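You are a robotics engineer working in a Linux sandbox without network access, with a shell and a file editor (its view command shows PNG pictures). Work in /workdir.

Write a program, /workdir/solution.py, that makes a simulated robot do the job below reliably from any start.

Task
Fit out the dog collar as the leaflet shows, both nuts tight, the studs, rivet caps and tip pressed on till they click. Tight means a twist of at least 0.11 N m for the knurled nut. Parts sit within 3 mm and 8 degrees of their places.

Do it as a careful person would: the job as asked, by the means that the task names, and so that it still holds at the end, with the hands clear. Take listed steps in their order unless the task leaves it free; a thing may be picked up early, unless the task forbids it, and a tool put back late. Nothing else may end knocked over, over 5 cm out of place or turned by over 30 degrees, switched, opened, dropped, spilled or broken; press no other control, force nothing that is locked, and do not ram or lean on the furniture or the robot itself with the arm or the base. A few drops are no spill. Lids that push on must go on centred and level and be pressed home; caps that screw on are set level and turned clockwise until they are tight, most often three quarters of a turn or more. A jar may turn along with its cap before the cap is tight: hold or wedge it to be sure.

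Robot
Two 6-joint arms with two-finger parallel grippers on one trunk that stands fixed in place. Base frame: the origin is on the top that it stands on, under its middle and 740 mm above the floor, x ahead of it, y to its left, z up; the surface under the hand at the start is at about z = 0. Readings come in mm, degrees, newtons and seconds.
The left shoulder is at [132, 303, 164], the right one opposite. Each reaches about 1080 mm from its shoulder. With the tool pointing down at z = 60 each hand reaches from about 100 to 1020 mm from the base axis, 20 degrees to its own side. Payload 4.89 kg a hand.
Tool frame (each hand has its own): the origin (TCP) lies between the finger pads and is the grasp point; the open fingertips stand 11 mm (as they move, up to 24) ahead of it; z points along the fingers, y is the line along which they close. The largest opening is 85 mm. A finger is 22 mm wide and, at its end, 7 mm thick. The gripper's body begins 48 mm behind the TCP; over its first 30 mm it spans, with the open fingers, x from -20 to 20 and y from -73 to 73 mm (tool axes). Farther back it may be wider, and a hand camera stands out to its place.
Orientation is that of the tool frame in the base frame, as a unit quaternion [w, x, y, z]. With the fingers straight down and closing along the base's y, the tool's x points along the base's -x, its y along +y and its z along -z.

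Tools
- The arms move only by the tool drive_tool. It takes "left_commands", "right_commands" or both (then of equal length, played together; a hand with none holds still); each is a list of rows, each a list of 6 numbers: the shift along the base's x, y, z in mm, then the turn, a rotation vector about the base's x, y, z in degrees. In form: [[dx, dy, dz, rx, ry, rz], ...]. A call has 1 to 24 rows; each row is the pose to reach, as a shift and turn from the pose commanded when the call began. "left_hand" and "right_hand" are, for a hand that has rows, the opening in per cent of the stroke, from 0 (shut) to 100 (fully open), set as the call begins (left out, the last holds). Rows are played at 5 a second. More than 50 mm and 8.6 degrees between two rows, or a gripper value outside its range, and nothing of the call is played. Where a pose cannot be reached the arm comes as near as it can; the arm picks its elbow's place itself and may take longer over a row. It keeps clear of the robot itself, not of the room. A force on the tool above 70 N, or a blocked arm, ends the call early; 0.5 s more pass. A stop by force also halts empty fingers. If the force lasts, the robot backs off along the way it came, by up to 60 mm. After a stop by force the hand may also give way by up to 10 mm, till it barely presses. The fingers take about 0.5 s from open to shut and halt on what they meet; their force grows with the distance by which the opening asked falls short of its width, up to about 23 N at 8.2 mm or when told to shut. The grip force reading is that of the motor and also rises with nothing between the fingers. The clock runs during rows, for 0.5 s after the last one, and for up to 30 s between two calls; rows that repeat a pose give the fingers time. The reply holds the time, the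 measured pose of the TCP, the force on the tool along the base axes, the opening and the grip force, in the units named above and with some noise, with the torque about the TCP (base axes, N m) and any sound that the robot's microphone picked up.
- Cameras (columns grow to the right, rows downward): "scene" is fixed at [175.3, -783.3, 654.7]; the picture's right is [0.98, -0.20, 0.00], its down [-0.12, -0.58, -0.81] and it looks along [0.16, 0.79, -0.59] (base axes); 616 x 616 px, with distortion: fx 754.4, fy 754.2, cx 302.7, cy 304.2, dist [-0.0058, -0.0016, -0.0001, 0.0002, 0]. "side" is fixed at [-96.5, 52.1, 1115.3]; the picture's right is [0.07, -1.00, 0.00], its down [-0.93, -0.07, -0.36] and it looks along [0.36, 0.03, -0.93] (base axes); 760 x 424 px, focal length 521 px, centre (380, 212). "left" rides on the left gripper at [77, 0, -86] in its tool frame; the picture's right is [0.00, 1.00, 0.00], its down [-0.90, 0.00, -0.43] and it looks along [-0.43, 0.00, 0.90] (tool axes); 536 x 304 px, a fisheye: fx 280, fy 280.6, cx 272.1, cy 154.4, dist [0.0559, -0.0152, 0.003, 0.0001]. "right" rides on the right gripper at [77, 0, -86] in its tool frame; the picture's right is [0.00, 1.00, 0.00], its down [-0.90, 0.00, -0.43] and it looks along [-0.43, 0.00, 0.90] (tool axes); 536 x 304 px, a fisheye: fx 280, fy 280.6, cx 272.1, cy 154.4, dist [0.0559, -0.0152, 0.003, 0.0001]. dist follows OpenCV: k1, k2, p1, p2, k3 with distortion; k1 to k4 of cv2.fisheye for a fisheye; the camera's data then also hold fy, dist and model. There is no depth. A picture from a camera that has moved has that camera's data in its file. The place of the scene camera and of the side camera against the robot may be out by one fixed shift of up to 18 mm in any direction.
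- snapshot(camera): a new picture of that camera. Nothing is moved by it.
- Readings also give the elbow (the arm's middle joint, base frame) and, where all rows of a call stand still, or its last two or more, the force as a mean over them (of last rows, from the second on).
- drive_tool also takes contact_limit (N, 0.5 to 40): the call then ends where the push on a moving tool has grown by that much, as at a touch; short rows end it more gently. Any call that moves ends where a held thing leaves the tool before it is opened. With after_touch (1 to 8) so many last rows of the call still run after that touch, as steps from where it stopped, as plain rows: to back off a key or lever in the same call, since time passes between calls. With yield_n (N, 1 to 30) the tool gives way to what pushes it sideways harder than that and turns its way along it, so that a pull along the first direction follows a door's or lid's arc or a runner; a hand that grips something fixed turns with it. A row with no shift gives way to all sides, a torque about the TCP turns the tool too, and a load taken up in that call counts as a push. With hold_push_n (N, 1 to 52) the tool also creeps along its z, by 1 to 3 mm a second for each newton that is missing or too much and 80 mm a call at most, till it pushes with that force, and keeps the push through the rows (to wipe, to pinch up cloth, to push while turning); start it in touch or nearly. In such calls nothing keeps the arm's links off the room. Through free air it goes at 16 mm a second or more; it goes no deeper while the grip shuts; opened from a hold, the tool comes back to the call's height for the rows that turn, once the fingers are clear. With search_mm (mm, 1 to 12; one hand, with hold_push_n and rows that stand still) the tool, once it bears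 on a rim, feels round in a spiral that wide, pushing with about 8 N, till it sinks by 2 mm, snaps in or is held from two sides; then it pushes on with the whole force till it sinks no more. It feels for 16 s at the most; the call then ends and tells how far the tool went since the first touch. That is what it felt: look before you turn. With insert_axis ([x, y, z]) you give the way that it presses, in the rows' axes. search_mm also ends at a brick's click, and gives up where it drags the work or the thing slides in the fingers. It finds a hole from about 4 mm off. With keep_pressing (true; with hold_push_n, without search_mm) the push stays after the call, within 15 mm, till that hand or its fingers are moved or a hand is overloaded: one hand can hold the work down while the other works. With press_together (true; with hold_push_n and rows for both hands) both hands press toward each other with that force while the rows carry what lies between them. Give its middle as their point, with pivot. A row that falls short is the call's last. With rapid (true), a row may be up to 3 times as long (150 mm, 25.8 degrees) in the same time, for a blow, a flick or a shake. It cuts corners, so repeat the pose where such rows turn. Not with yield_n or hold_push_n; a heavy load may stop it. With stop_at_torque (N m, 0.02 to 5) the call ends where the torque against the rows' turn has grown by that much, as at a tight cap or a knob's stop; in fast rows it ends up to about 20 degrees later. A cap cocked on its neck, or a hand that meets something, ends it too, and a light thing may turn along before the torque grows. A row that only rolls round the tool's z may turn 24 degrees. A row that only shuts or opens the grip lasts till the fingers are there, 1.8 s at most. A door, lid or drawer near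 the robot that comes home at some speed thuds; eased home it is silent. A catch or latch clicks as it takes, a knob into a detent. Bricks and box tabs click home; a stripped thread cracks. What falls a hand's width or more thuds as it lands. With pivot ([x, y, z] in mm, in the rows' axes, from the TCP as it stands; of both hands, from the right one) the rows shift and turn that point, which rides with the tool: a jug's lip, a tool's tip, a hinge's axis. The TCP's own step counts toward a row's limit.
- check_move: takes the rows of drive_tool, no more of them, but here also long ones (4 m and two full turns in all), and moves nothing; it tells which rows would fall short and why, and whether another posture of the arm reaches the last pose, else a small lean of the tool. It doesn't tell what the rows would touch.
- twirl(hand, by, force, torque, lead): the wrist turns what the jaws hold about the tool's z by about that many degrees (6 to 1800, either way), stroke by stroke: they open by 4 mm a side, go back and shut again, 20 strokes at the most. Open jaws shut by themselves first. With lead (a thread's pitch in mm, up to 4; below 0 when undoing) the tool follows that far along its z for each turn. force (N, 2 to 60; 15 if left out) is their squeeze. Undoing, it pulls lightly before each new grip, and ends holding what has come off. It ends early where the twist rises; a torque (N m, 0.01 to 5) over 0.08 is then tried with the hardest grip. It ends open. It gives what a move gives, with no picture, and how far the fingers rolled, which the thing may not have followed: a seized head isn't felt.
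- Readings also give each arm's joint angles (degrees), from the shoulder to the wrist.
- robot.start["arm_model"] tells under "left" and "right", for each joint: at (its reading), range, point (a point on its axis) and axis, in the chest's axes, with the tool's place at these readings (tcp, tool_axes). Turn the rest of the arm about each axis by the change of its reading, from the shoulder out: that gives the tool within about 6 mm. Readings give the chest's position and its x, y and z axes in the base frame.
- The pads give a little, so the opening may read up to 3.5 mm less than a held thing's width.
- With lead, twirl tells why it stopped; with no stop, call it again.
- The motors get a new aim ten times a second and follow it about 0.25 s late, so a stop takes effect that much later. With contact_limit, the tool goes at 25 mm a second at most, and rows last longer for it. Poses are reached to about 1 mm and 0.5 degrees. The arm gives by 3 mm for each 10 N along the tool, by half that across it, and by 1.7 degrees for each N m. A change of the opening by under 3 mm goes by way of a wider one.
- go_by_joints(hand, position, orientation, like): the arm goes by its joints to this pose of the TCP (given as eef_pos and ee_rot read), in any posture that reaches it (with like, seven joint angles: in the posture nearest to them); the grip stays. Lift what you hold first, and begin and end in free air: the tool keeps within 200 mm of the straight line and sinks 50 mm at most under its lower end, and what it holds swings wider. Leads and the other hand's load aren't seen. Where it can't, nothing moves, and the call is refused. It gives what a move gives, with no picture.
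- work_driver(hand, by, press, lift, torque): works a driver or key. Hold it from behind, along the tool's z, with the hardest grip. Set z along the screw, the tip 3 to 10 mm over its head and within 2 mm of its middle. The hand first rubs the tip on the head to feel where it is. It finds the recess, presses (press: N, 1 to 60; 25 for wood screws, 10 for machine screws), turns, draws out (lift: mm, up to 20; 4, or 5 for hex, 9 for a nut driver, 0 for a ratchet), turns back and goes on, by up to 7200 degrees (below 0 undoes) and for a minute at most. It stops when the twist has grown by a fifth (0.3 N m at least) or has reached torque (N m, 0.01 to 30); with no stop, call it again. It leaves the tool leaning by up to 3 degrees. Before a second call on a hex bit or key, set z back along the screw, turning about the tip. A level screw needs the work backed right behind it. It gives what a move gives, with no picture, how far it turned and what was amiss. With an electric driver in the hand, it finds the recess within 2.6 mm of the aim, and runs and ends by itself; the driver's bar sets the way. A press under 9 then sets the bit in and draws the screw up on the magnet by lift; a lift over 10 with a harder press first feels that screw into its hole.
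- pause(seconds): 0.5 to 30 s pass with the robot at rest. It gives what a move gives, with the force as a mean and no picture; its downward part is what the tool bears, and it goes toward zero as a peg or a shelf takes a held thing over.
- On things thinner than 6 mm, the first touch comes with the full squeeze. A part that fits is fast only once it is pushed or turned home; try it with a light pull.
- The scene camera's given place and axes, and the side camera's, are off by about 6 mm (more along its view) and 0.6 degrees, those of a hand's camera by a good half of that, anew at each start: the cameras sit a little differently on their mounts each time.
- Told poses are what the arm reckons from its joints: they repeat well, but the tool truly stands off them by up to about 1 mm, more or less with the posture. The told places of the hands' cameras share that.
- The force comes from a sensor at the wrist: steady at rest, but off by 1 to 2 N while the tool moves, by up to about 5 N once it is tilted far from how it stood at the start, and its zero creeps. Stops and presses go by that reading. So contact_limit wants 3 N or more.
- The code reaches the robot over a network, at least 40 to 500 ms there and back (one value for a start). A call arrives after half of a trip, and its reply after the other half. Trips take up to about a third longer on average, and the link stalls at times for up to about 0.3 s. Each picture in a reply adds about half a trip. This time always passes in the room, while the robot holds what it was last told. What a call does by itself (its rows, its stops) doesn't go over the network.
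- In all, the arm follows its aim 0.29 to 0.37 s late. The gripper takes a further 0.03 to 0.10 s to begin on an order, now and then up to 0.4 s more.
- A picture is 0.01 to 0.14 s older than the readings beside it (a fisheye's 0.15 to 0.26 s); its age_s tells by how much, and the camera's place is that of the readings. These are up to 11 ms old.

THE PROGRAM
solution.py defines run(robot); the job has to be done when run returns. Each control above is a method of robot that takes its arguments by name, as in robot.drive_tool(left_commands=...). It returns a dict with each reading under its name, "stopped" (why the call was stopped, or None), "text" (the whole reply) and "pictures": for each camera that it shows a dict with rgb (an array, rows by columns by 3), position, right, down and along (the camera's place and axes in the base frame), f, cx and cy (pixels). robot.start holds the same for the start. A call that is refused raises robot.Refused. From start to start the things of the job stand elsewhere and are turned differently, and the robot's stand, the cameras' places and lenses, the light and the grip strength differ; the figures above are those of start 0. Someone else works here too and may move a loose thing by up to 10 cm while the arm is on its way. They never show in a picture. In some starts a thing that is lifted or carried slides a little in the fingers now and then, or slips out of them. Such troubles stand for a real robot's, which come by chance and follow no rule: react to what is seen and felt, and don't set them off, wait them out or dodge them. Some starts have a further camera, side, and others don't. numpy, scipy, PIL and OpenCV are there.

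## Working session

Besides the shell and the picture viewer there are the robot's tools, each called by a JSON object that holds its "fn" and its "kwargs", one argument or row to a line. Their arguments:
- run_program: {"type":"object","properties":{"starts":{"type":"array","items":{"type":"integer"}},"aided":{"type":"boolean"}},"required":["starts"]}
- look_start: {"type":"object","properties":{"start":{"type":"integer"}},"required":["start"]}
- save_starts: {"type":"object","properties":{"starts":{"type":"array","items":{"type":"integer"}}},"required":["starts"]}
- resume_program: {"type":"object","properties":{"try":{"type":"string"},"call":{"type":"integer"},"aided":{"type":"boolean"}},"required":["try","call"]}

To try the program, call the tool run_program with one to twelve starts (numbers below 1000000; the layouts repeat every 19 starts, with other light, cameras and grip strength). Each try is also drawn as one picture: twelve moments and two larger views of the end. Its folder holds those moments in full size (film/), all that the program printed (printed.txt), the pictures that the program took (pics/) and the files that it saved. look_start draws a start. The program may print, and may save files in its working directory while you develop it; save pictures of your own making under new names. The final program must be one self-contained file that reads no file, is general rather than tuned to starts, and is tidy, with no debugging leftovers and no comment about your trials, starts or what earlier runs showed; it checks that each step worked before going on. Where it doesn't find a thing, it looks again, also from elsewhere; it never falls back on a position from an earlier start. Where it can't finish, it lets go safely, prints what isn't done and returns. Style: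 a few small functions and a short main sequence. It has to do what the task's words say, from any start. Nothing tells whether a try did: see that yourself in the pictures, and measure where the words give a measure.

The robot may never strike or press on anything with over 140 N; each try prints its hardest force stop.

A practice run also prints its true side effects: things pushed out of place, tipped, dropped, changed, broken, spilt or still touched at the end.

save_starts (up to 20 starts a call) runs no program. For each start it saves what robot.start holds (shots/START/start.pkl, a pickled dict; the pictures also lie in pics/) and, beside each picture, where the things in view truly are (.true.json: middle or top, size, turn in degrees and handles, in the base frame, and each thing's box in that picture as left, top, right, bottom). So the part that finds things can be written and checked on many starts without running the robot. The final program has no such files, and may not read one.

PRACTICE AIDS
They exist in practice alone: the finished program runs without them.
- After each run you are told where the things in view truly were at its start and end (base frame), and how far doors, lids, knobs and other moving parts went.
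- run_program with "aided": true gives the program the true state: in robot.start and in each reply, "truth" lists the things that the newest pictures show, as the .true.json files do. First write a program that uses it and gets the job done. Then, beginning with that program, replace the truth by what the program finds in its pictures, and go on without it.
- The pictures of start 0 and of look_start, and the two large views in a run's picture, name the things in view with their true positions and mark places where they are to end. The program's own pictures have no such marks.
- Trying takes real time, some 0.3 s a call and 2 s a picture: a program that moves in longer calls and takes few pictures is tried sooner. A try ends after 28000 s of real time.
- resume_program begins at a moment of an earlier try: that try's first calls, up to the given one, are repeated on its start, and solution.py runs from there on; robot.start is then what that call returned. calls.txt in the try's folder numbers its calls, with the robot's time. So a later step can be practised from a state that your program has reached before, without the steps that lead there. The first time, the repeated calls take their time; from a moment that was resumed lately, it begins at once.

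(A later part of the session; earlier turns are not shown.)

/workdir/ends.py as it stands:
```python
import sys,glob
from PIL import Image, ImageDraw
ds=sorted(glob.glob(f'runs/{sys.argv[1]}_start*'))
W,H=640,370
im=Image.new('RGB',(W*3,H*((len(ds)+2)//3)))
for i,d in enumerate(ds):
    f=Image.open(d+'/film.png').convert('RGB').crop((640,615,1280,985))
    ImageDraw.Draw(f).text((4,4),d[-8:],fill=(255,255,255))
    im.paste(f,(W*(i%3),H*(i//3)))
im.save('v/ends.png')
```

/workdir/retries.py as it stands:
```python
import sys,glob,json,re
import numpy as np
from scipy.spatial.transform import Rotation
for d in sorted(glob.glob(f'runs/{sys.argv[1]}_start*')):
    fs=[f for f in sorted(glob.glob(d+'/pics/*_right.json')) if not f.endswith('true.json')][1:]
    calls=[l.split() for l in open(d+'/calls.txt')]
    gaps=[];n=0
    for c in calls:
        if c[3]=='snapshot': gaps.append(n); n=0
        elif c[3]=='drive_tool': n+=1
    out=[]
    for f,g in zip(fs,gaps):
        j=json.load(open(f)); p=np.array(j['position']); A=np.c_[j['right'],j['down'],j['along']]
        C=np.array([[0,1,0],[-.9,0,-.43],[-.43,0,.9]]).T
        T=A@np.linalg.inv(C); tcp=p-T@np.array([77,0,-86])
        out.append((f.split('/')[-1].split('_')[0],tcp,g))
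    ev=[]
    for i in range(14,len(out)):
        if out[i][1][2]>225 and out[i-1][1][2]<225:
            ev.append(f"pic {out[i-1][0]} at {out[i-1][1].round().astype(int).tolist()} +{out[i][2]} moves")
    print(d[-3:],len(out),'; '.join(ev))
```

{"fn": "run_program", "kwargs": {
  "starts": [318,319,320,321,322,323,324,325,326,327,328,329]
}}

```text
start 318: the program ran to its end; ended at 895 s after 640 calls; force stops 0; side effects: none; picture: runs/049_start318/film.png
truly, at the start (base frame, mm): buckle middle [204.0, 144.0, 16.0], turned -121.0 degrees; lead ring middle [171.0, 89.0, 16.0], turned -121.0 degrees; cover tab middle [154.0, 8.0, 16.0], turned -121.0 degrees; name plate middle [107.0, 37.0, 15.0], turned -121.0 degrees; knurled nut middle [405.0, 115.0, 5.0], turned -149.0 degrees; rivet cap middle [210.0, -123.0, 5.0], turned 151.0 degrees; knurled nut middle [448.0, 97.0, 5.0], turned -129.0 degrees; rivet cap middle [128.0, -196.0, 5.0], turned 100.0 degrees; stone stud middle [410.0, 5.0, 7.0], turned 159.0 degrees; cone stud middle [274.0, -107.0, 9.0], turned -66.0 degrees; stone stud middle [198.0, -89.0, 7.0], turned -26.0 degrees; stone stud middle [13.0, -117.0, 7.0], turned -119.0 degrees; cone stud middle [421.0, -45.0, 9.0], turned -159.0 degrees; stone stud middle [249.0, -162.0, 7.0], turned -77.0 degrees; strap tip middle [329.0, -388.0, 5.0], turned 48.0 degrees; pattern card middle [574.0, 117.0, 76.0], turned -95.0 degrees
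truly, at the end (base frame, mm): buckle middle [344.0, 239.0, 20.0], turned -90.0 degrees; lead ring middle [344.0, 129.0, 20.0], turned -90.0 degrees; cover tab middle [345.0, 183.0, 25.0], turned -90.0 degrees; name plate middle [345.0, -30.0, 19.0], turned 90.0 degrees; knurled nut middle [345.0, 161.0, 33.0], turned -45.0 degrees; rivet cap middle [345.0, 2.0, 25.0], turned -119.0 degrees; knurled nut middle [345.0, 205.0, 33.0], turned -23.0 degrees; rivet cap middle [345.0, -62.0, 25.0], turned -169.0 degrees; stone stud middle [345.0, -155.0, 24.0], turned -111.0 degrees; cone stud middle [345.0, -123.0, 26.0], turned 24.0 degrees; stone stud middle [345.0, 31.0, 24.0], turned 64.0 degrees; stone stud middle [345.0, -91.0, 24.0], turned -29.0 degrees; cone stud middle [345.0, 63.0, 26.0], turned -69.0 degrees; stone stud middle [345.0, 95.0, 24.0], turned 14.0 degrees; strap tip middle [345.0, -253.0, 18.0], turned -90.0 degrees; collar strap middle [345.0, -2.0, 22.0], turned -90.0 degrees

start 319: the program ran to its end; ended at 931 s after 673 calls; force stops 0; side effects: none; picture: runs/049_start319/film.png
truly, at the start (base frame, mm): buckle middle [277.0, 79.0, 16.0], turned -89.0 degrees; lead ring middle [278.0, 15.0, 16.0], turned -89.0 degrees; cover tab middle [307.0, -62.0, 16.0], turned -89.0 degrees; name plate middle [251.0, -63.0, 15.0], turned -89.0 degrees; knurled nut middle [407.0, 201.0, 5.0], turned 83.0 degrees; rivet cap middle [196.0, 62.0, 5.0], turned -123.0 degrees; knurled nut middle [254.0, 190.0, 5.0], turned 119.0 degrees; rivet cap middle [136.0, -147.0, 5.0], turned 140.0 degrees; stone stud middle [298.0, -360.0, 7.0], turned 156.0 degrees; cone stud middle [244.0, -226.0, 9.0], turned 2.0 degrees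; stone stud middle [222.0, -273.0, 7.0], turned -119.0 degrees; stone stud middle [177.0, -403.0, 7.0], turned -95.0 degrees; cone stud middle [156.0, -46.0, 9.0], turned -78.0 degrees; stone stud middle [293.0, -215.0, 7.0], turned -87.0 degrees; strap tip middle [111.0, -301.0, 5.0], turned -106.0 degrees; leaflet middle [582.0, -478.0, 133.0], turned -90.0 degrees
truly, at the end (base frame, mm): buckle middle [395.0, 89.0, 20.0], turned -90.0 degrees; lead ring middle [395.0, -21.0, 20.0], turned -89.0 degrees; cover tab middle [395.0, 34.0, 25.0], turned -90.0 degrees; name plate middle [395.0, -180.0, 19.0], turned -90.0 degrees; knurled nut middle [395.0, 55.0, 33.0], turned -167.0 degrees; rivet cap middle [395.0, -212.0, 25.0], turned -32.0 degrees; knurled nut middle [395.0, 11.0, 33.0], turned -130.0 degrees; rivet cap middle [395.0, -148.0, 25.0], turned -130.0 degrees; stone stud middle [395.0, -55.0, 24.0], turned -114.0 degrees; cone stud middle [395.0, -273.0, 26.0], turned 92.0 degrees; stone stud middle [395.0, -119.0, 24.0], turned -29.0 degrees; stone stud middle [395.0, -241.0, 24.0], turned -6.0 degrees; cone stud middle [395.0, -87.0, 26.0], turned 13.0 degrees; stone stud middle [395.0, -305.0, 24.0], turned 3.0 degrees; strap tip middle [396.0, -403.0, 19.0], turned -90.0 degrees; parts rest middle [278.0, -3.0, 7.0], turned -89.0 degrees

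start 320: the program ran to its end; ended at 1030 s after 625 calls; force stops 0; side effects: none; picture: runs/049_start320/film.png
truly, at the start (base frame, mm): buckle middle [270.0, 222.0, 16.0], turned -90.0 degrees; lead ring middle [270.0, 158.0, 16.0], turned -90.0 degrees; cover tab middle [298.0, 80.0, 16.0], turned -90.0 degrees; name plate middle [242.0, 80.0, 15.0], turned -90.0 degrees; knurled nut middle [480.0, 6.0, 5.0], turned -31.0 degrees; rivet cap middle [114.0, 66.0, 5.0], turned -3.0 degrees; knurled nut middle [492.0, -124.0, 5.0], turned 74.0 degrees; rivet cap middle [474.0, 80.0, 5.0], turned 35.0 degrees; stone stud middle [480.0, -196.0, 7.0], turned 125.0 degrees; cone stud middle [521.0, 80.0, 9.0], turned 67.0 degrees; stone stud middle [177.0, -106.0, 7.0], turned 161.0 degrees; stone stud middle [237.0, -86.0, 7.0], turned 47.0 degrees; cone stud middle [253.0, -257.0, 9.0], turned 55.0 degrees; stone stud middle [134.0, -127.0, 7.0], turned 136.0 degrees; strap tip middle [322.0, -388.0, 5.0], turned 73.0 degrees; leaflet middle [623.0, -309.0, 133.0], turned -92.0 degrees
truly, at the end (base frame, mm): buckle middle [395.0, 189.0, 20.0], turned -90.0 degrees; lead ring middle [395.0, 78.0, 20.0], turned -90.0 degrees; cover tab middle [395.0, 132.0, 25.0], turned -90.0 degrees; name plate middle [394.0, -80.0, 19.0], turned -90.0 degrees; knurled nut middle [395.0, 111.0, 33.0], turned 85.0 degrees; rivet cap middle [395.0, -112.0, 25.0], turned 103.0 degrees; knurled nut middle [396.0, 155.0, 33.0], turned -169.0 degrees; rivet cap middle [395.0, -48.0, 25.0], turned 125.0 degrees; stone stud middle [395.0, -205.0, 24.0], turned -145.0 degrees; cone stud middle [395.0, 13.0, 26.0], turned 138.0 degrees; stone stud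 middle [395.0, -141.0, 24.0], turned -109.0 degrees; stone stud middle [395.0, -19.0, 24.0], turned 137.0 degrees; cone stud middle [395.0, -173.0, 26.0], turned -126.0 degrees; stone stud middle [395.0, 45.0, 24.0], turned -134.0 degrees; strap tip middle [394.0, -304.0, 19.0], turned -89.0 degrees; collar strap middle [395.0, -52.0, 22.0], turned -90.0 degrees

start 321: the program ran to its end; ended at 937 s after 456 calls; force stops 0; side effects: none; picture: runs/049_start321/film.png
truly, at the start (base frame, mm): buckle middle [275.0, 202.0, 16.0], turned -90.0 degrees; lead ring middle [275.0, 138.0, 16.0], turned -90.0 degrees; cover tab middle [303.0, 60.0, 16.0], turned -90.0 degrees; name plate middle [247.0, 60.0, 15.0], turned -90.0 degrees; knurled nut middle [506.0, 239.0, 5.0], turned 171.0 degrees; rivet cap middle [463.0, 46.0, 5.0], turned 88.0 degrees; knurled nut middle [472.0, 184.0, 5.0], turned -136.0 degrees; rivet cap middle [273.0, -173.0, 5.0], turned -168.0 degrees; stone stud middle [481.0, 112.0, 7.0], turned 105.0 degrees; cone stud middle [152.0, 86.0, 9.0], turned -153.0 degrees; stone stud middle [297.0, -263.0, 7.0], turned -57.0 degrees; stone stud middle [134.0, -57.0, 7.0], turned -48.0 degrees; cone stud middle [221.0, -206.0, 9.0], turned -42.0 degrees; stone stud middle [307.0, -37.0, 7.0], turned -134.0 degrees; strap tip middle [296.0, -88.0, 5.0], turned -16.0 degrees; pattern card middle [610.0, 62.0, 76.0], turned -86.0 degrees
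truly, at the end (base frame, mm): buckle middle [395.0, 189.0, 20.0], turned -89.0 degrees; lead ring middle [396.0, 77.0, 20.0], turned -90.0 degrees; cover tab middle [395.0, 133.0, 25.0], turned -90.0 degrees; name plate middle [396.0, -81.0, 19.0], turned -90.0 degrees; knurled nut middle [395.0, 110.0, 33.0], turned -75.0 degrees; rivet cap middle [395.0, -49.0, 25.0], turned 178.0 degrees; knurled nut middle [395.0, 154.0, 33.0], turned -64.0 degrees; rivet cap middle [395.0, -113.0, 25.0], turned -78.0 degrees; stone stud middle [395.0, -206.0, 24.0], turned -165.0 degrees; cone stud middle [395.0, 12.0, 26.0], turned -64.0 degrees; stone stud middle [395.0, -20.0, 24.0], turned 32.0 degrees; stone stud middle [395.0, -142.0, 24.0], turned 27.0 degrees; cone stud middle [395.0, -174.0, 26.0], turned 48.0 degrees; stone stud middle [395.0, 44.0, 24.0], turned -44.0 degrees; strap tip middle [396.0, -305.0, 18.0], turned -90.0 degrees; collar strap middle [395.0, -53.0, 22.0], turned -90.0 degrees

start 322: the program ran to its end; ended at 1561 s after 1091 calls; force stops 0; side effects: none; picture: runs/049_start322/film.png
truly, at the start (base frame, mm): buckle middle [185.0, 363.0, 16.0], turned -97.0 degrees; lead ring middle [178.0, 299.0, 16.0], turned -97.0 degrees; cover tab middle [197.0, 219.0, 16.0], turned -97.0 degrees; name plate middle [141.0, 225.0, 15.0], turned -97.0 degrees; knurled nut middle [80.0, 234.0, 5.0], turned 26.0 degrees; rivet cap middle [191.0, 58.0, 5.0], turned -169.0 degrees; knurled nut middle [147.0, 132.0, 5.0], turned 22.0 degrees; rivet cap middle [73.0, 135.0, 5.0], turned 49.0 degrees; stone stud middle [414.0, 118.0, 7.0], turned -10.0 degrees; cone stud middle [223.0, -327.0, 9.0], turned -80.0 degrees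; stone stud middle [219.0, 10.0, 7.0], turned 155.0 degrees; stone stud middle [257.0, -283.0, 7.0], turned -56.0 degrees; cone stud middle [198.0, -100.0, 9.0], turned 54.0 degrees; stone stud middle [112.0, -183.0, 7.0], turned 101.0 degrees; strap tip middle [164.0, 16.0, 5.0], turned 93.0 degrees; pattern card middle [537.0, 231.0, 76.0], turned -96.0 degrees
truly, at the end (base frame, mm): buckle middle [295.0, 339.0, 20.0], turned 90.0 degrees; lead ring middle [295.0, 229.0, 20.0], turned -90.0 degrees; cover tab middle [295.0, 284.0, 25.0], turned -90.0 degrees; name plate middle [295.0, 70.0, 19.0], turned -90.0 degrees; knurled nut middle [295.0, 305.0, 33.0], turned 134.0 degrees; rivet cap middle [295.0, 38.0, 25.0], turned -4.0 degrees; knurled nut middle [295.0, 261.0, 33.0], turned 129.0 degrees; rivet cap middle [295.0, 102.0, 25.0], turned -166.0 degrees; stone stud middle [295.0, 195.0, 24.0], turned 79.0 degrees; cone stud middle [295.0, 163.0, 26.0], turned -19.0 degrees; stone stud middle [295.0, 9.0, 24.0], turned -114.0 degrees; stone stud middle [295.0, 131.0, 24.0], turned 34.0 degrees; cone stud middle [295.0, -23.0, 26.0], turned 144.0 degrees; stone stud middle [295.0, -55.0, 24.0], turned -169.0 degrees; strap tip middle [295.0, -153.0, 18.0], turned -90.0 degrees; collar strap middle [295.0, 98.0, 22.0], turned -90.0 degrees

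start 323: the program ran to its end; ended at 822 s after 489 calls; force stops 0; side effects: none; picture: runs/049_start323/film.png
truly, at the start (base frame, mm): buckle middle [200.0, 323.0, 16.0], turned -85.0 degrees; lead ring middle [206.0, 259.0, 16.0], turned -85.0 degrees; cover tab middle [241.0, 184.0, 16.0], turned -85.0 degrees; name plate middle [186.0, 179.0, 15.0], turned -85.0 degrees; knurled nut middle [276.0, 66.0, 5.0], turned 92.0 degrees; rivet cap middle [260.0, 31.0, 5.0], turned 140.0 degrees; knurled nut middle [432.0, 84.0, 5.0], turned 30.0 degrees; rivet cap middle [53.0, 77.0, 5.0], turned -59.0 degrees; stone stud middle [200.0, -2.0, 7.0], turned 117.0 degrees; cone stud middle [407.0, 168.0, 9.0], turned -3.0 degrees; stone stud middle [221.0, -41.0, 7.0], turned 162.0 degrees; stone stud middle [461.0, 15.0, 7.0], turned 129.0 degrees; cone stud middle [418.0, 0.0, 9.0], turned 152.0 degrees; stone stud middle [161.0, -303.0, 7.0], turned -46.0 degrees; strap tip middle [248.0, -104.0, 5.0], turned -149.0 degrees; letter n type middle [390.0, 510.0, 13.0], turned -94.0 degrees
truly, at the end (base frame, mm): buckle middle [344.0, 289.0, 20.0], turned -90.0 degrees; lead ring middle [344.0, 179.0, 20.0], turned -90.0 degrees; cover tab middle [344.0, 234.0, 25.0], turned -90.0 degrees; name plate middle [345.0, 20.0, 19.0], turned -89.0 degrees; knurled nut middle [345.0, 212.0, 33.0], turned -162.0 degrees; rivet cap middle [345.0, -11.0, 25.0], turned -130.0 degrees; knurled nut middle [345.0, 256.0, 33.0], turned 137.0 degrees; rivet cap middle [345.0, 53.0, 25.0], turned -75.0 degrees; stone stud middle [345.0, -104.0, 24.0], turned -154.0 degrees; cone stud middle [345.0, -72.0, 26.0], turned 87.0 degrees; stone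 stud middle [345.0, 82.0, 24.0], turned -108.0 degrees; stone stud middle [345.0, -40.0, 24.0], turned -141.0 degrees; cone stud middle [345.0, 114.0, 26.0], turned -117.0 degrees; stone stud middle [345.0, 146.0, 24.0], turned -1.0 degrees; strap tip middle [346.0, -203.0, 18.0], turned -90.0 degrees; collar strap middle [345.0, 48.0, 22.0], turned -90.0 degrees

start 324: the program ran to its end; ended at 905 s after 449 calls; force stops 0; side effects: none; picture: runs/049_start324/film.png
truly, at the start (base frame, mm): buckle middle [178.0, 252.0, 16.0], turned -83.0 degrees; lead ring middle [185.0, 188.0, 16.0], turned -83.0 degrees; cover tab middle [222.0, 114.0, 16.0], turned -83.0 degrees; name plate middle [167.0, 107.0, 15.0], turned -83.0 degrees; knurled nut middle [409.0, 20.0, 5.0], turned -71.0 degrees; rivet cap middle [467.0, 152.0, 5.0], turned 19.0 degrees; knurled nut middle [280.0, 38.0, 5.0], turned -177.0 degrees; rivet cap middle [434.0, 192.0, 5.0], turned 159.0 degrees; stone stud middle [277.0, -6.0, 7.0], turned 71.0 degrees; cone stud middle [183.0, -62.0, 9.0], turned 38.0 degrees; stone stud middle [227.0, -139.0, 7.0], turned -173.0 degrees; stone stud middle [467.0, 19.0, 7.0], turned 36.0 degrees; cone stud middle [152.0, -292.0, 9.0], turned -23.0 degrees; stone stud middle [397.0, -81.0, 7.0], turned 162.0 degrees; strap tip middle [262.0, -320.0, 5.0], turned 1.0 degrees; leaflet middle [533.0, -274.0, 133.0], turned -89.0 degrees
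truly, at the end (base frame, mm): buckle middle [345.0, 288.0, 20.0], turned -90.0 degrees; lead ring middle [345.0, 177.0, 20.0], turned -89.0 degrees; cover tab middle [345.0, 233.0, 25.0], turned -90.0 degrees; name plate middle [345.0, 19.0, 19.0], turned -90.0 degrees; knurled nut middle [345.0, 254.0, 33.0], turned 39.0 degrees; rivet cap middle [345.0, 51.0, 25.0], turned 109.0 degrees; knurled nut middle [345.0, 210.0, 33.0], turned -66.0 degrees; rivet cap middle [345.0, -13.0, 25.0], turned -111.0 degrees; stone stud middle [345.0, 144.0, 24.0], turned 161.0 degrees; cone stud middle [345.0, -74.0, 26.0], turned 128.0 degrees; stone stud middle [345.0, -42.0, 24.0], turned -83.0 degrees; stone stud middle [345.0, 80.0, 24.0], turned 126.0 degrees; cone stud middle [345.0, 112.0, 26.0], turned 21.0 degrees; stone stud middle [345.0, -106.0, 24.0], turned -108.0 degrees; strap tip middle [346.0, -205.0, 18.0], turned -90.0 degrees; collar strap middle [345.0, 47.0, 22.0], turned -90.0 degrees

start 325: the program ran to its end; ended at 1048 s after 670 calls; force stops 0; side effects: none; picture: runs/049_start325/film.png
truly, at the start (base frame, mm): buckle middle [280.0, 205.0, 16.0], turned -105.0 degrees; lead ring middle [263.0, 143.0, 16.0], turned -105.0 degrees; cover tab middle [269.0, 61.0, 16.0], turned -105.0 degrees; name plate middle [215.0, 75.0, 15.0], turned -105.0 degrees; knurled nut middle [516.0, 44.0, 5.0], turned 174.0 degrees; rivet cap middle [495.0, -77.0, 5.0], turned 171.0 degrees; knurled nut middle [311.0, -66.0, 5.0], turned 137.0 degrees; rivet cap middle [317.0, -139.0, 5.0], turned -93.0 degrees; stone stud middle [497.0, -10.0, 7.0], turned 116.0 degrees; cone stud middle [255.0, -124.0, 9.0], turned 169.0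 degrees; stone stud middle [296.0, -430.0, 7.0], turned -58.0 degrees; stone stud middle [220.0, -31.0, 7.0], turned 95.0 degrees; cone stud middle [253.0, -55.0, 9.0], turned -44.0 degrees; stone stud middle [171.0, -360.0, 7.0], turned 15.0 degrees; strap tip middle [323.0, -37.0, 5.0], turned -149.0 degrees; leaflet middle [567.0, -381.0, 133.0], turned -89.0 degrees
truly, at the end (base frame, mm): buckle middle [394.0, 190.0, 20.0], turned -90.0 degrees; lead ring middle [394.0, 80.0, 20.0], turned -90.0 degrees; cover tab middle [395.0, 133.0, 25.0], turned -90.0 degrees; name plate middle [396.0, -79.0, 19.0], turned -90.0 degrees; knurled nut middle [395.0, 111.0, 33.0], turned -85.0 degrees; rivet cap middle [395.0, -48.0, 25.0], turned -101.0 degrees; knurled nut middle [395.0, 155.0, 33.0], turned -177.0 degrees; rivet cap middle [395.0, -112.0, 25.0], turned -4.0 degrees; stone stud middle [395.0, -205.0, 24.0], turned -155.0 degrees; cone stud middle [395.0, -173.0, 26.0], turned -101.0 degrees; stone stud middle [395.0, -141.0, 24.0], turned 32.0 degrees; stone stud middle [395.0, -19.0, 24.0], turned -175.0 degrees; cone stud middle [395.0, 13.0, 26.0], turned 46.0 degrees; stone stud middle [395.0, 45.0, 24.0], turned 90.0 degrees; strap tip middle [396.0, -303.0, 20.0], turned -90.0 degrees; collar strap middle [395.0, -52.0, 22.0], turned -90.0 degrees

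start 326: the program ran to its end; ended at 918 s after 606 calls; force stops 0; side effects: none; picture: runs/049_start326/film.png
truly, at the start (base frame, mm): buckle middle [275.0, 302.0, 16.0], turned -90.0 degrees; lead ring middle [275.0, 238.0, 16.0], turned -90.0 degrees; cover tab middle [303.0, 160.0, 16.0], turned -90.0 degrees; name plate middle [247.0, 160.0, 15.0], turned -90.0 degrees; knurled nut middle [472.0, 63.0, 5.0], turned -121.0 degrees; rivet cap middle [112.0, -34.0, 5.0], turned -141.0 degrees; knurled nut middle [310.0, 52.0, 5.0], turned -92.0 degrees; rivet cap middle [169.0, 354.0, 5.0], turned -133.0 degrees; stone stud middle [273.0, -139.0, 7.0], turned 95.0 degrees; cone stud middle [340.0, -336.0, 9.0], turned 19.0 degrees; stone stud middle [487.0, -2.0, 7.0], turned -14.0 degrees; stone stud middle [449.0, -25.0, 7.0], turned -78.0 degrees; cone stud middle [184.0, 64.0, 9.0], turned -71.0 degrees; stone stud middle [219.0, 74.0, 7.0], turned -28.0 degrees; strap tip middle [174.0, -238.0, 5.0], turned 64.0 degrees; leaflet middle [581.0, -283.0, 133.0], turned -83.0 degrees
truly, at the end (base frame, mm): buckle middle [395.0, 289.0, 20.0], turned -90.0 degrees; lead ring middle [395.0, 180.0, 20.0], turned -90.0 degrees; cover tab middle [394.0, 234.0, 25.0], turned -90.0 degrees; name plate middle [395.0, 20.0, 19.0], turned -90.0 degrees; knurled nut middle [395.0, 255.0, 33.0], turned -16.0 degrees; rivet cap middle [395.0, 52.0, 25.0], turned -96.0 degrees; knurled nut middle [395.0, 211.0, 33.0], turned 10.0 degrees; rivet cap middle [395.0, -12.0, 25.0], turned -164.0 degrees; stone stud middle [395.0, 145.0, 24.0], turned -175.0 degrees; cone stud middle [395.0, -73.0, 26.0], turned 108.0 degrees; stone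 stud middle [395.0, 81.0, 24.0], turned 76.0 degrees; stone stud middle [395.0, -41.0, 24.0], turned 13.0 degrees; cone stud middle [395.0, 113.0, 26.0], turned 19.0 degrees; stone stud middle [395.0, -105.0, 24.0], turned 63.0 degrees; strap tip middle [395.0, -203.0, 18.0], turned -90.0 degrees; collar strap middle [395.0, 48.0, 22.0], turned -90.0 degrees

start 327: the program ran to its end; ended at 790 s after 635 calls; force stops 0; side effects: none; picture: runs/049_start327/film.png
truly, at the start (base frame, mm): buckle middle [260.0, 152.0, 16.0], turned -89.0 degrees; lead ring middle [261.0, 88.0, 16.0], turned -89.0 degrees; cover tab middle [291.0, 11.0, 16.0], turned -89.0 degrees; name plate middle [235.0, 10.0, 15.0], turned -89.0 degrees; knurled nut middle [440.0, 215.0, 5.0], turned -37.0 degrees; rivet cap middle [464.0, 14.0, 5.0], turned 30.0 degrees; knurled nut middle [482.0, 176.0, 5.0], turned -59.0 degrees; rivet cap middle [231.0, -286.0, 5.0], turned 69.0 degrees; stone stud middle [486.0, -177.0, 7.0], turned -104.0 degrees; cone stud middle [137.0, -148.0, 9.0], turned 71.0 degrees; stone stud middle [195.0, -432.0, 7.0], turned -45.0 degrees; stone stud middle [232.0, -216.0, 7.0], turned 66.0 degrees; cone stud middle [140.0, -202.0, 9.0], turned 3.0 degrees; stone stud middle [226.0, -173.0, 7.0], turned -115.0 degrees; strap tip middle [279.0, -134.0, 5.0], turned 96.0 degrees; leaflet middle [615.0, -460.0, 133.0], turned -90.0 degrees
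truly, at the end (base frame, mm): buckle middle [395.0, 89.0, 20.0], turned -89.0 degrees; lead ring middle [396.0, -21.0, 20.0], turned -89.0 degrees; cover tab middle [396.0, 34.0, 25.0], turned -90.0 degrees; name plate middle [395.0, -180.0, 19.0], turned -90.0 degrees; knurled nut middle [395.0, 11.0, 33.0], turned 65.0 degrees; rivet cap middle [395.0, -148.0, 25.0], turned 120.0 degrees; knurled nut middle [395.0, 55.0, 33.0], turned 57.0 degrees; rivet cap middle [395.0, -212.0, 25.0], turned 159.0 degrees; stone stud middle [395.0, -305.0, 24.0], turned -14.0 degrees; cone stud middle [395.0, -87.0, 26.0], turned 87.0 degrees; stone stud middle [395.0, -241.0, 24.0], turned 45.0 degrees; stone stud middle [395.0, -119.0, 24.0], turned 157.0 degrees; cone stud middle [395.0, -273.0, 26.0], turned 94.0 degrees; stone stud middle [395.0, -55.0, 24.0], turned -25.0 degrees; strap tip middle [395.0, -403.0, 19.0], turned -90.0 degrees; parts rest middle [262.0, 70.0, 7.0], turned -89.0 degrees

start 328: the program ran to its end; ended at 889 s after 604 calls; force stops 0; side effects: none; picture: runs/049_start328/film.png
truly, at the start (base frame, mm): buckle middle [186.0, 289.0, 16.0], turned -90.0 degrees; lead ring middle [187.0, 225.0, 16.0], turned -90.0 degrees; cover tab middle [215.0, 147.0, 16.0], turned -90.0 degrees; name plate middle [159.0, 147.0, 15.0], turned -90.0 degrees; knurled nut middle [105.0, 259.0, 5.0], turned -8.0 degrees; rivet cap middle [214.0, -50.0, 5.0], turned -87.0 degrees; knurled nut middle [164.0, -65.0, 5.0], turned -146.0 degrees; rivet cap middle [26.0, -94.0, 5.0], turned -34.0 degrees; stone stud middle [99.0, 221.0, 7.0], turned 52.0 degrees; cone stud middle [35.0, 99.0, 9.0], turned 36.0 degrees; stone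 stud middle [385.0, 131.0, 7.0], turned -50.0 degrees; stone stud middle [108.0, 34.0, 7.0], turned 95.0 degrees; cone stud middle [361.0, 26.0, 9.0], turned -122.0 degrees; stone stud middle [59.0, 279.0, 7.0], turned -106.0 degrees; strap tip middle [76.0, -66.0, 5.0], turned -143.0 degrees; pattern card middle [506.0, 193.0, 76.0], turned -88.0 degrees
truly, at the end (base frame, mm): buckle middle [294.0, 289.0, 20.0], turned -90.0 degrees; lead ring middle [294.0, 179.0, 20.0], turned -90.0 degrees; cover tab middle [294.0, 234.0, 25.0], turned -90.0 degrees; name plate middle [295.0, 20.0, 19.0], turned -90.0 degrees; knurled nut middle [295.0, 256.0, 33.0], turned 112.0 degrees; rivet cap middle [295.0, -11.0, 25.0], turned 3.0 degrees; knurled nut middle [295.0, 212.0, 33.0], turned -26.0 degrees; rivet cap middle [295.0, 53.0, 25.0], turned 12.0 degrees; stone stud middle [295.0, 146.0, 24.0], turned 142.0 degrees; cone stud middle [295.0, -72.0, 26.0], turned 125.0 degrees; stone stud middle [295.0, 82.0, 24.0], turned 40.0 degrees; stone stud middle [295.0, -40.0, 24.0], turned -130.0 degrees; cone stud middle [295.0, 114.0, 26.0], turned -31.0 degrees; stone stud middle [295.0, -104.0, 24.0], turned -76.0 degrees; strap tip middle [295.0, -203.0, 18.0], turned -90.0 degrees; collar strap middle [295.0, 48.0, 22.0], turned -90.0 degrees

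start 329: the program ran to its end; ended at 1092 s after 831 calls; force stops 0; side effects: none; picture: runs/049_start329/film.png
truly, at the start (base frame, mm): buckle middle [257.0, 20.0, 16.0], turned -89.0 degrees; lead ring middle [258.0, -45.0, 16.0], turned -89.0 degrees; cover tab middle [287.0, -122.0, 16.0], turned -89.0 degrees; name plate middle [231.0, -123.0, 15.0], turned -89.0 degrees; knurled nut middle [460.0, 109.0, 5.0], turned -166.0 degrees; rivet cap middle [183.0, -415.0, 5.0], turned -176.0 degrees; knurled nut middle [370.0, 152.0, 5.0], turned 8.0 degrees; rivet cap middle [342.0, -71.0, 5.0], turned 4.0 degrees; stone stud middle [232.0, -275.0, 7.0], turned 63.0 degrees; cone stud middle [282.0, -330.0, 9.0], turned 172.0 degrees; stone stud middle [295.0, -602.0, 7.0], turned -37.0 degrees; stone stud middle [217.0, -344.0, 7.0], turned -23.0 degrees; cone stud middle [274.0, -214.0, 9.0], turned -66.0 degrees; stone stud middle [264.0, -456.0, 7.0], turned 148.0 degrees; strap tip middle [171.0, -514.0, 5.0], turned -41.0 degrees; pattern card middle [646.0, -139.0, 76.0], turned -93.0 degrees
truly, at the end (base frame, mm): buckle middle [396.0, -11.0, 20.0], turned -90.0 degrees; lead ring middle [395.0, -121.0, 20.0], turned -90.0 degrees; cover tab middle [395.0, -67.0, 25.0], turned -90.0 degrees; name plate middle [395.0, -280.0, 19.0], turned -90.0 degrees; knurled nut middle [395.0, -89.0, 33.0], turned -63.0 degrees; rivet cap middle [395.0, -248.0, 25.0], turned -85.0 degrees; knurled nut middle [395.0, -45.0, 33.0], turned 36.0 degrees; rivet cap middle [395.0, -312.0, 25.0], turned 94.0 degrees; stone stud middle [395.0, -405.0, 24.0], turned 153.0 degrees; cone stud middle [395.0, -373.0, 26.0], turned -99.0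 degrees; stone stud middle [395.0, -219.0, 24.0], turned 53.0 degrees; stone stud middle [395.0, -341.0, 24.0], turned 67.0 degrees; cone stud middle [395.0, -187.0, 26.0], turned 24.0 degrees; stone stud middle [395.0, -155.0, 24.0], turned -122.0 degrees; strap tip middle [394.0, -504.0, 19.0], turned -91.0 degrees; parts rest middle [258.0, -62.0, 7.0], turned -89.0 degrees
```

```bash
cd /workdir; cp solution.py final_049.py; cmp solution.py runs/049_start329/solution.py && echo same; for d in runs/049_start*; do echo -n "${d##*start}:[$(cat $d/printed.txt | head -3)] "; done; echo; python3 ends.py 049; python3 retries.py 049
```

```text
same
318:[] 319:[] 320:[] 321:[] 322:[] 323:[] 324:[] 325:[] 326:[] 327:[] 328:[] 329:[] 
318 83 
319 86 
320 85 pic 397 at [520, 79, 54] +1 moves
321 80 pic 128 at [474, 185, 53] +1 moves
322 126 pic 417 at [191, 58, 54] +1 moves; pic 448 at [74, 136, 54] +1 moves; pic 494 at [296, 101, 95] +1 moves; pic 632 at [199, -101, 120] +5 moves
323 85 pic 331 at [52, 75, 53] +1 moves
324 77 
325 88 
326 78 
327 81 pic 371 at [137, -148, 53] +1 moves
328 85 
329 108 pic 123 at [461, 109, 53] +5 moves; pic 208 at [396, -115, 63] +1 moves; pic 253 at [289, -157, 125] +1 moves; pic 829 at [178, -521, 50] +5 moves
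```

View /workdir/v/ends.png

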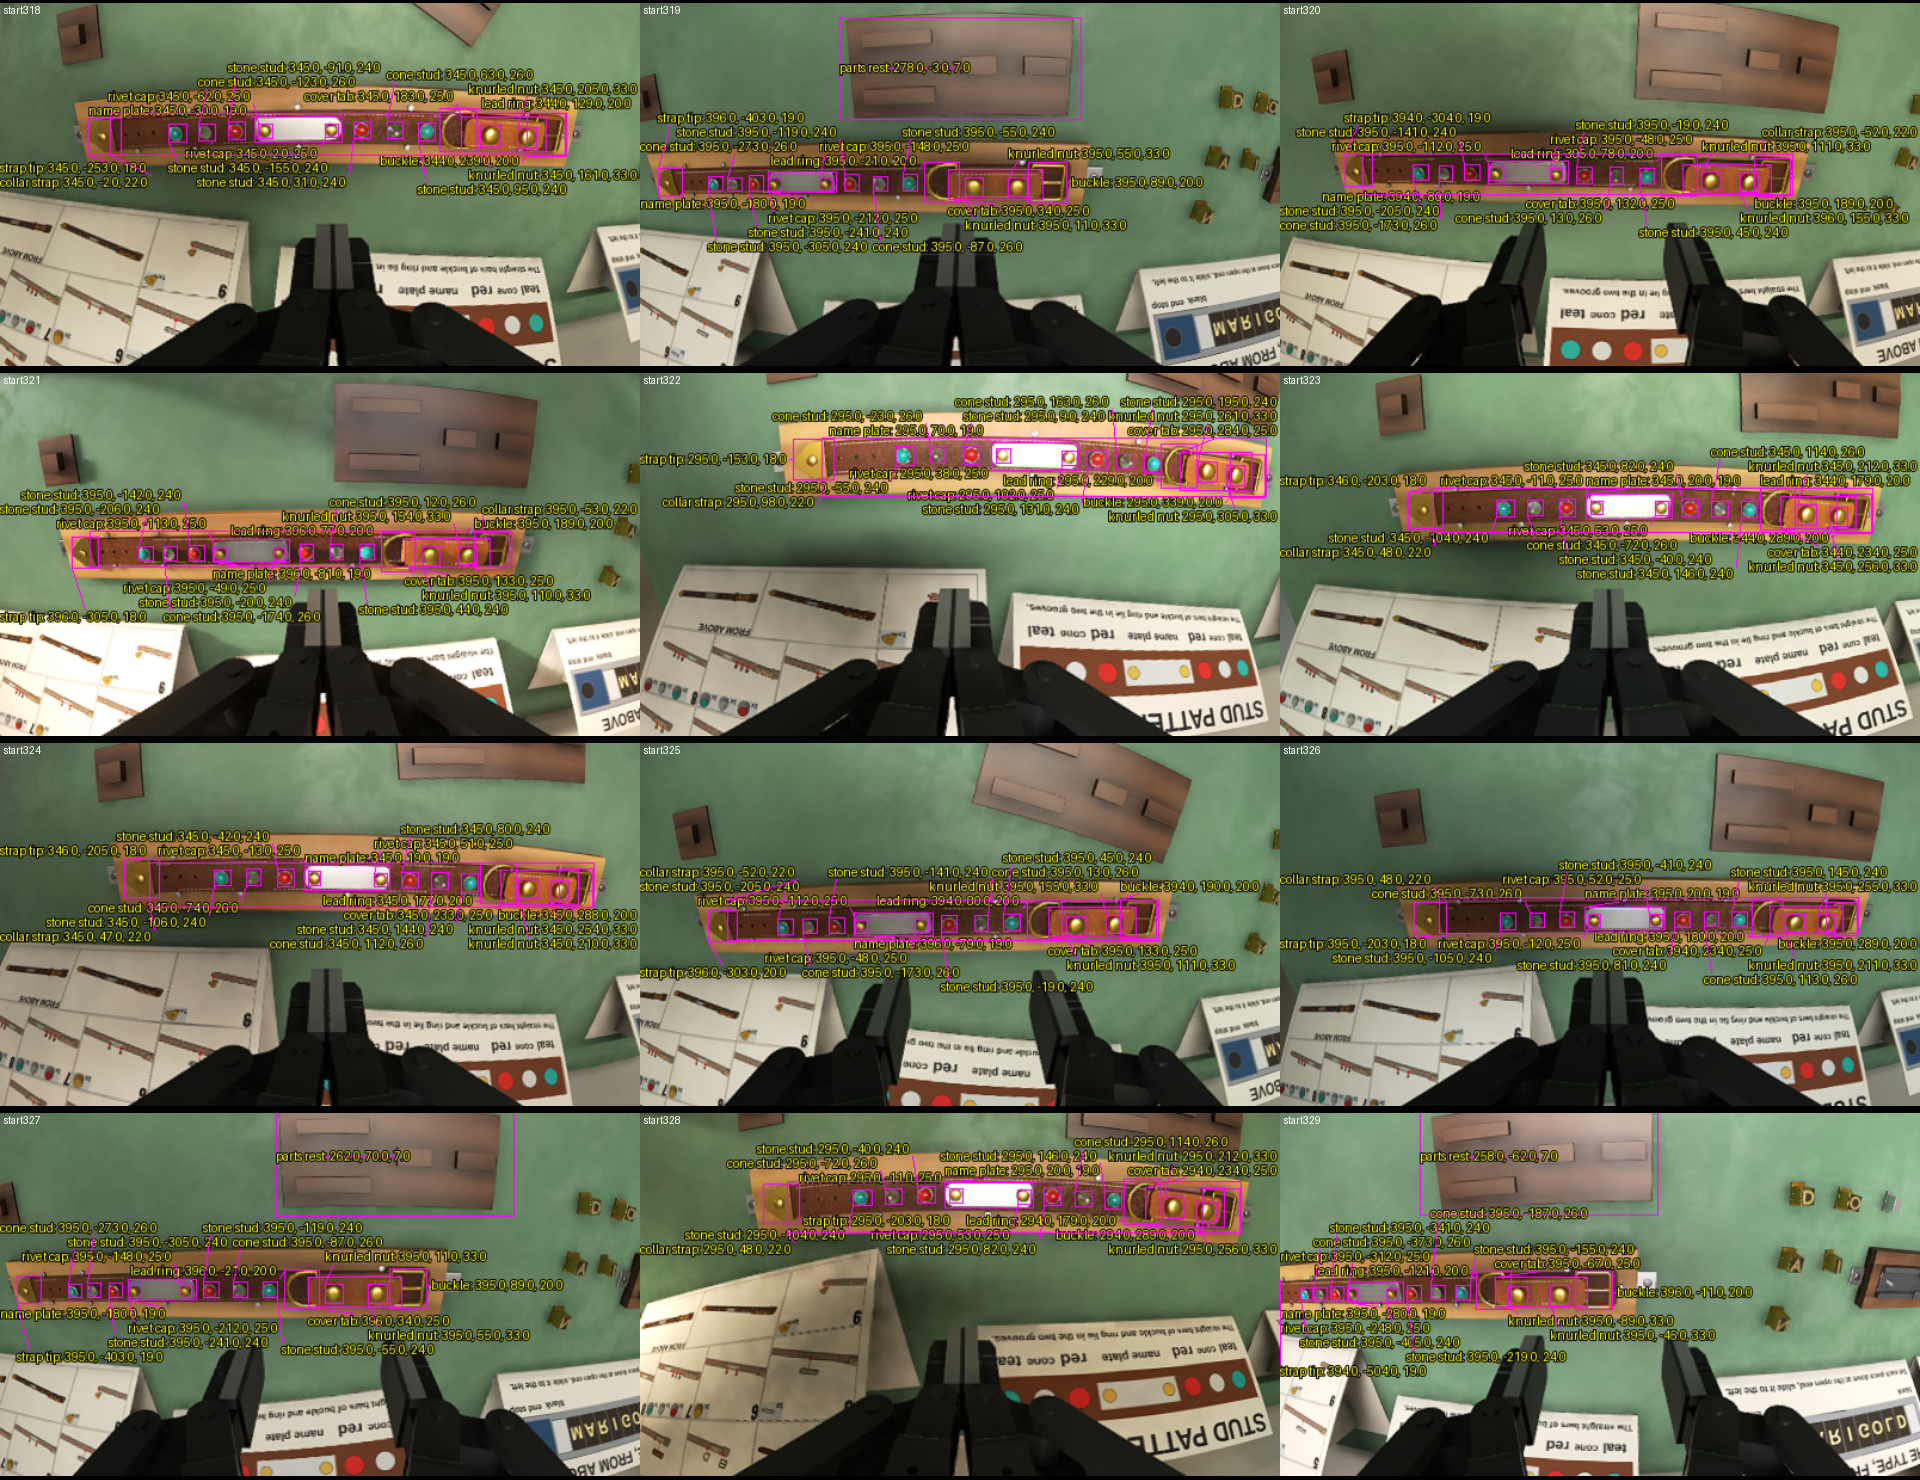

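```bash
cd /workdir && cmp solution.py final_049.py && echo same && python3 -m py_compile solution.py && echo compiles && wc -l solution.py && grep -nE "open\(|pickle|truth|imwrite|\.save\(" solution.py; python3 retries.py 049; cat trace302.py
```

```text
same
compiles
1320 solution.py
318 83 
319 86 
320 85 pic 397 at [520, 79, 54] +1 moves
321 80 pic 128 at [474, 185, 53] +1 moves
322 126 pic 417 at [191, 58, 54] +1 moves; pic 448 at [74, 136, 54] +1 moves; pic 494 at [296, 101, 95] +1 moves; pic 632 at [199, -101, 120] +5 moves
323 85 pic 331 at [52, 75, 53] +1 moves
324 77 
325 88 
326 78 
327 81 pic 371 at [137, -148, 53] +1 moves
328 85 
329 108 pic 123 at [461, 109, 53] +5 moves; pic 208 at [396, -115, 63] +1 moves; pic 253 at [289, -157, 125] +1 moves; pic 829 at [178, -521, 50] +5 moves
import glob,json,sys
import numpy as np
from PIL import Image, ImageDraw
C=np.array([[0,1,0],[-.9,0,-.43],[-.43,0,.9]]).T
def tcp(f):
    j=json.load(open(f)); A=np.c_[j['right'],j['down'],j['along']]
    return np.array(j['position'])-A@np.linalg.inv(C)@np.array([77,0,-86])
d,a,b=sys.argv[1],int(sys.argv[2]),int(sys.argv[3])
fs=[f for f in sorted(glob.glob(f'runs/{d}/pics/*_right.json')) if a<=int(f.split('/')[-1].split('_')[0])<=b]
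print(' '.join(f"{f.split('/')[-1][:3]}:{tcp(f).round().astype(int).tolist()}".replace(' ','') for f in fs))
W,H=268,152
im=Image.new('RGB',(W*7,H*((len(fs)+6)//7)))
for k,f in enumerate(fs):
    p=Image.open(f[:-4]+'png').convert('RGB').resize((W,H))
    ImageDraw.Draw(p).text((3,3),f"{f.split('/')[-1][:3]} {tcp(f).round().astype(int).tolist()}",fill=(255,255,0))
    im.paste(p,(W*(k%7),H*(k//7)))
im.save('v/trace.png')
```

```bash
cd /workdir && python3 trace302.py 049_start329 100 280 && cp v/trace.png v/trace329a.png && python3 trace302.py 049_start329 780 900 && cp v/trace.png v/trace329b.png && python3 trace302.py 049_start322 590 720 && cp v/trace.png v/trace322.png
```

```text
104:[396,-68,64] 112:[396,-68,94] 118:[460,109,120] 123:[461,109,53] 130:[390,100,249] 135:[371,152,121] 139:[370,152,53] 145:[396,-46,67] 201:[395,-45,103] 204:[396,-11,64] 208:[396,-115,63] 210:[390,-150,250] 212:[321,-110,249] 214:[390,99,249] 216:[330,-310,249] 219:[320,100,249] 221:[391,-401,249] 223:[330,-521,249] 225:[391,330,248] 227:[321,300,249] 232:[288,-95,125] 236:[290,-162,133] 240:[288,-149,126] 244:[290,-90,134] 249:[289,-148,133] 253:[289,-157,125] 255:[391,-220,249] 257:[321,-180,249] 259:[390,30,250] 265:[460,107,120] 270:[460,107,53] 277:[395,-89,68]
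809:[242,-276,54] 814:[395,-404,68] 820:[396,-391,93] 825:[203,-538,110] 829:[178,-521,50] 837:[390,-404,249] 839:[330,-520,249] 843:[269,-531,118] 845:[299,-467,118] 849:[259,-526,53] 864:[329,-296,118] 866:[330,-226,118] 870:[322,-296,52] 871:[322,-296,52] 876:[395,-495,63] 884:[394,-496,88]
607:[265,-259,118] 612:[212,168,125] 616:[204,246,126] 620:[146,251,125] 624:[140,198,126] 628:[195,189,126] 632:[199,-101,120] 634:[321,170,249] 639:[191,56,120] 643:[192,57,53] 649:[296,37,67] 656:[296,37,96] 661:[414,117,120] 667:[414,117,54] 672:[297,195,67] 678:[296,195,93] 684:[249,-321,118] 690:[233,-325,54] 696:[296,165,69] 702:[297,177,93]
```

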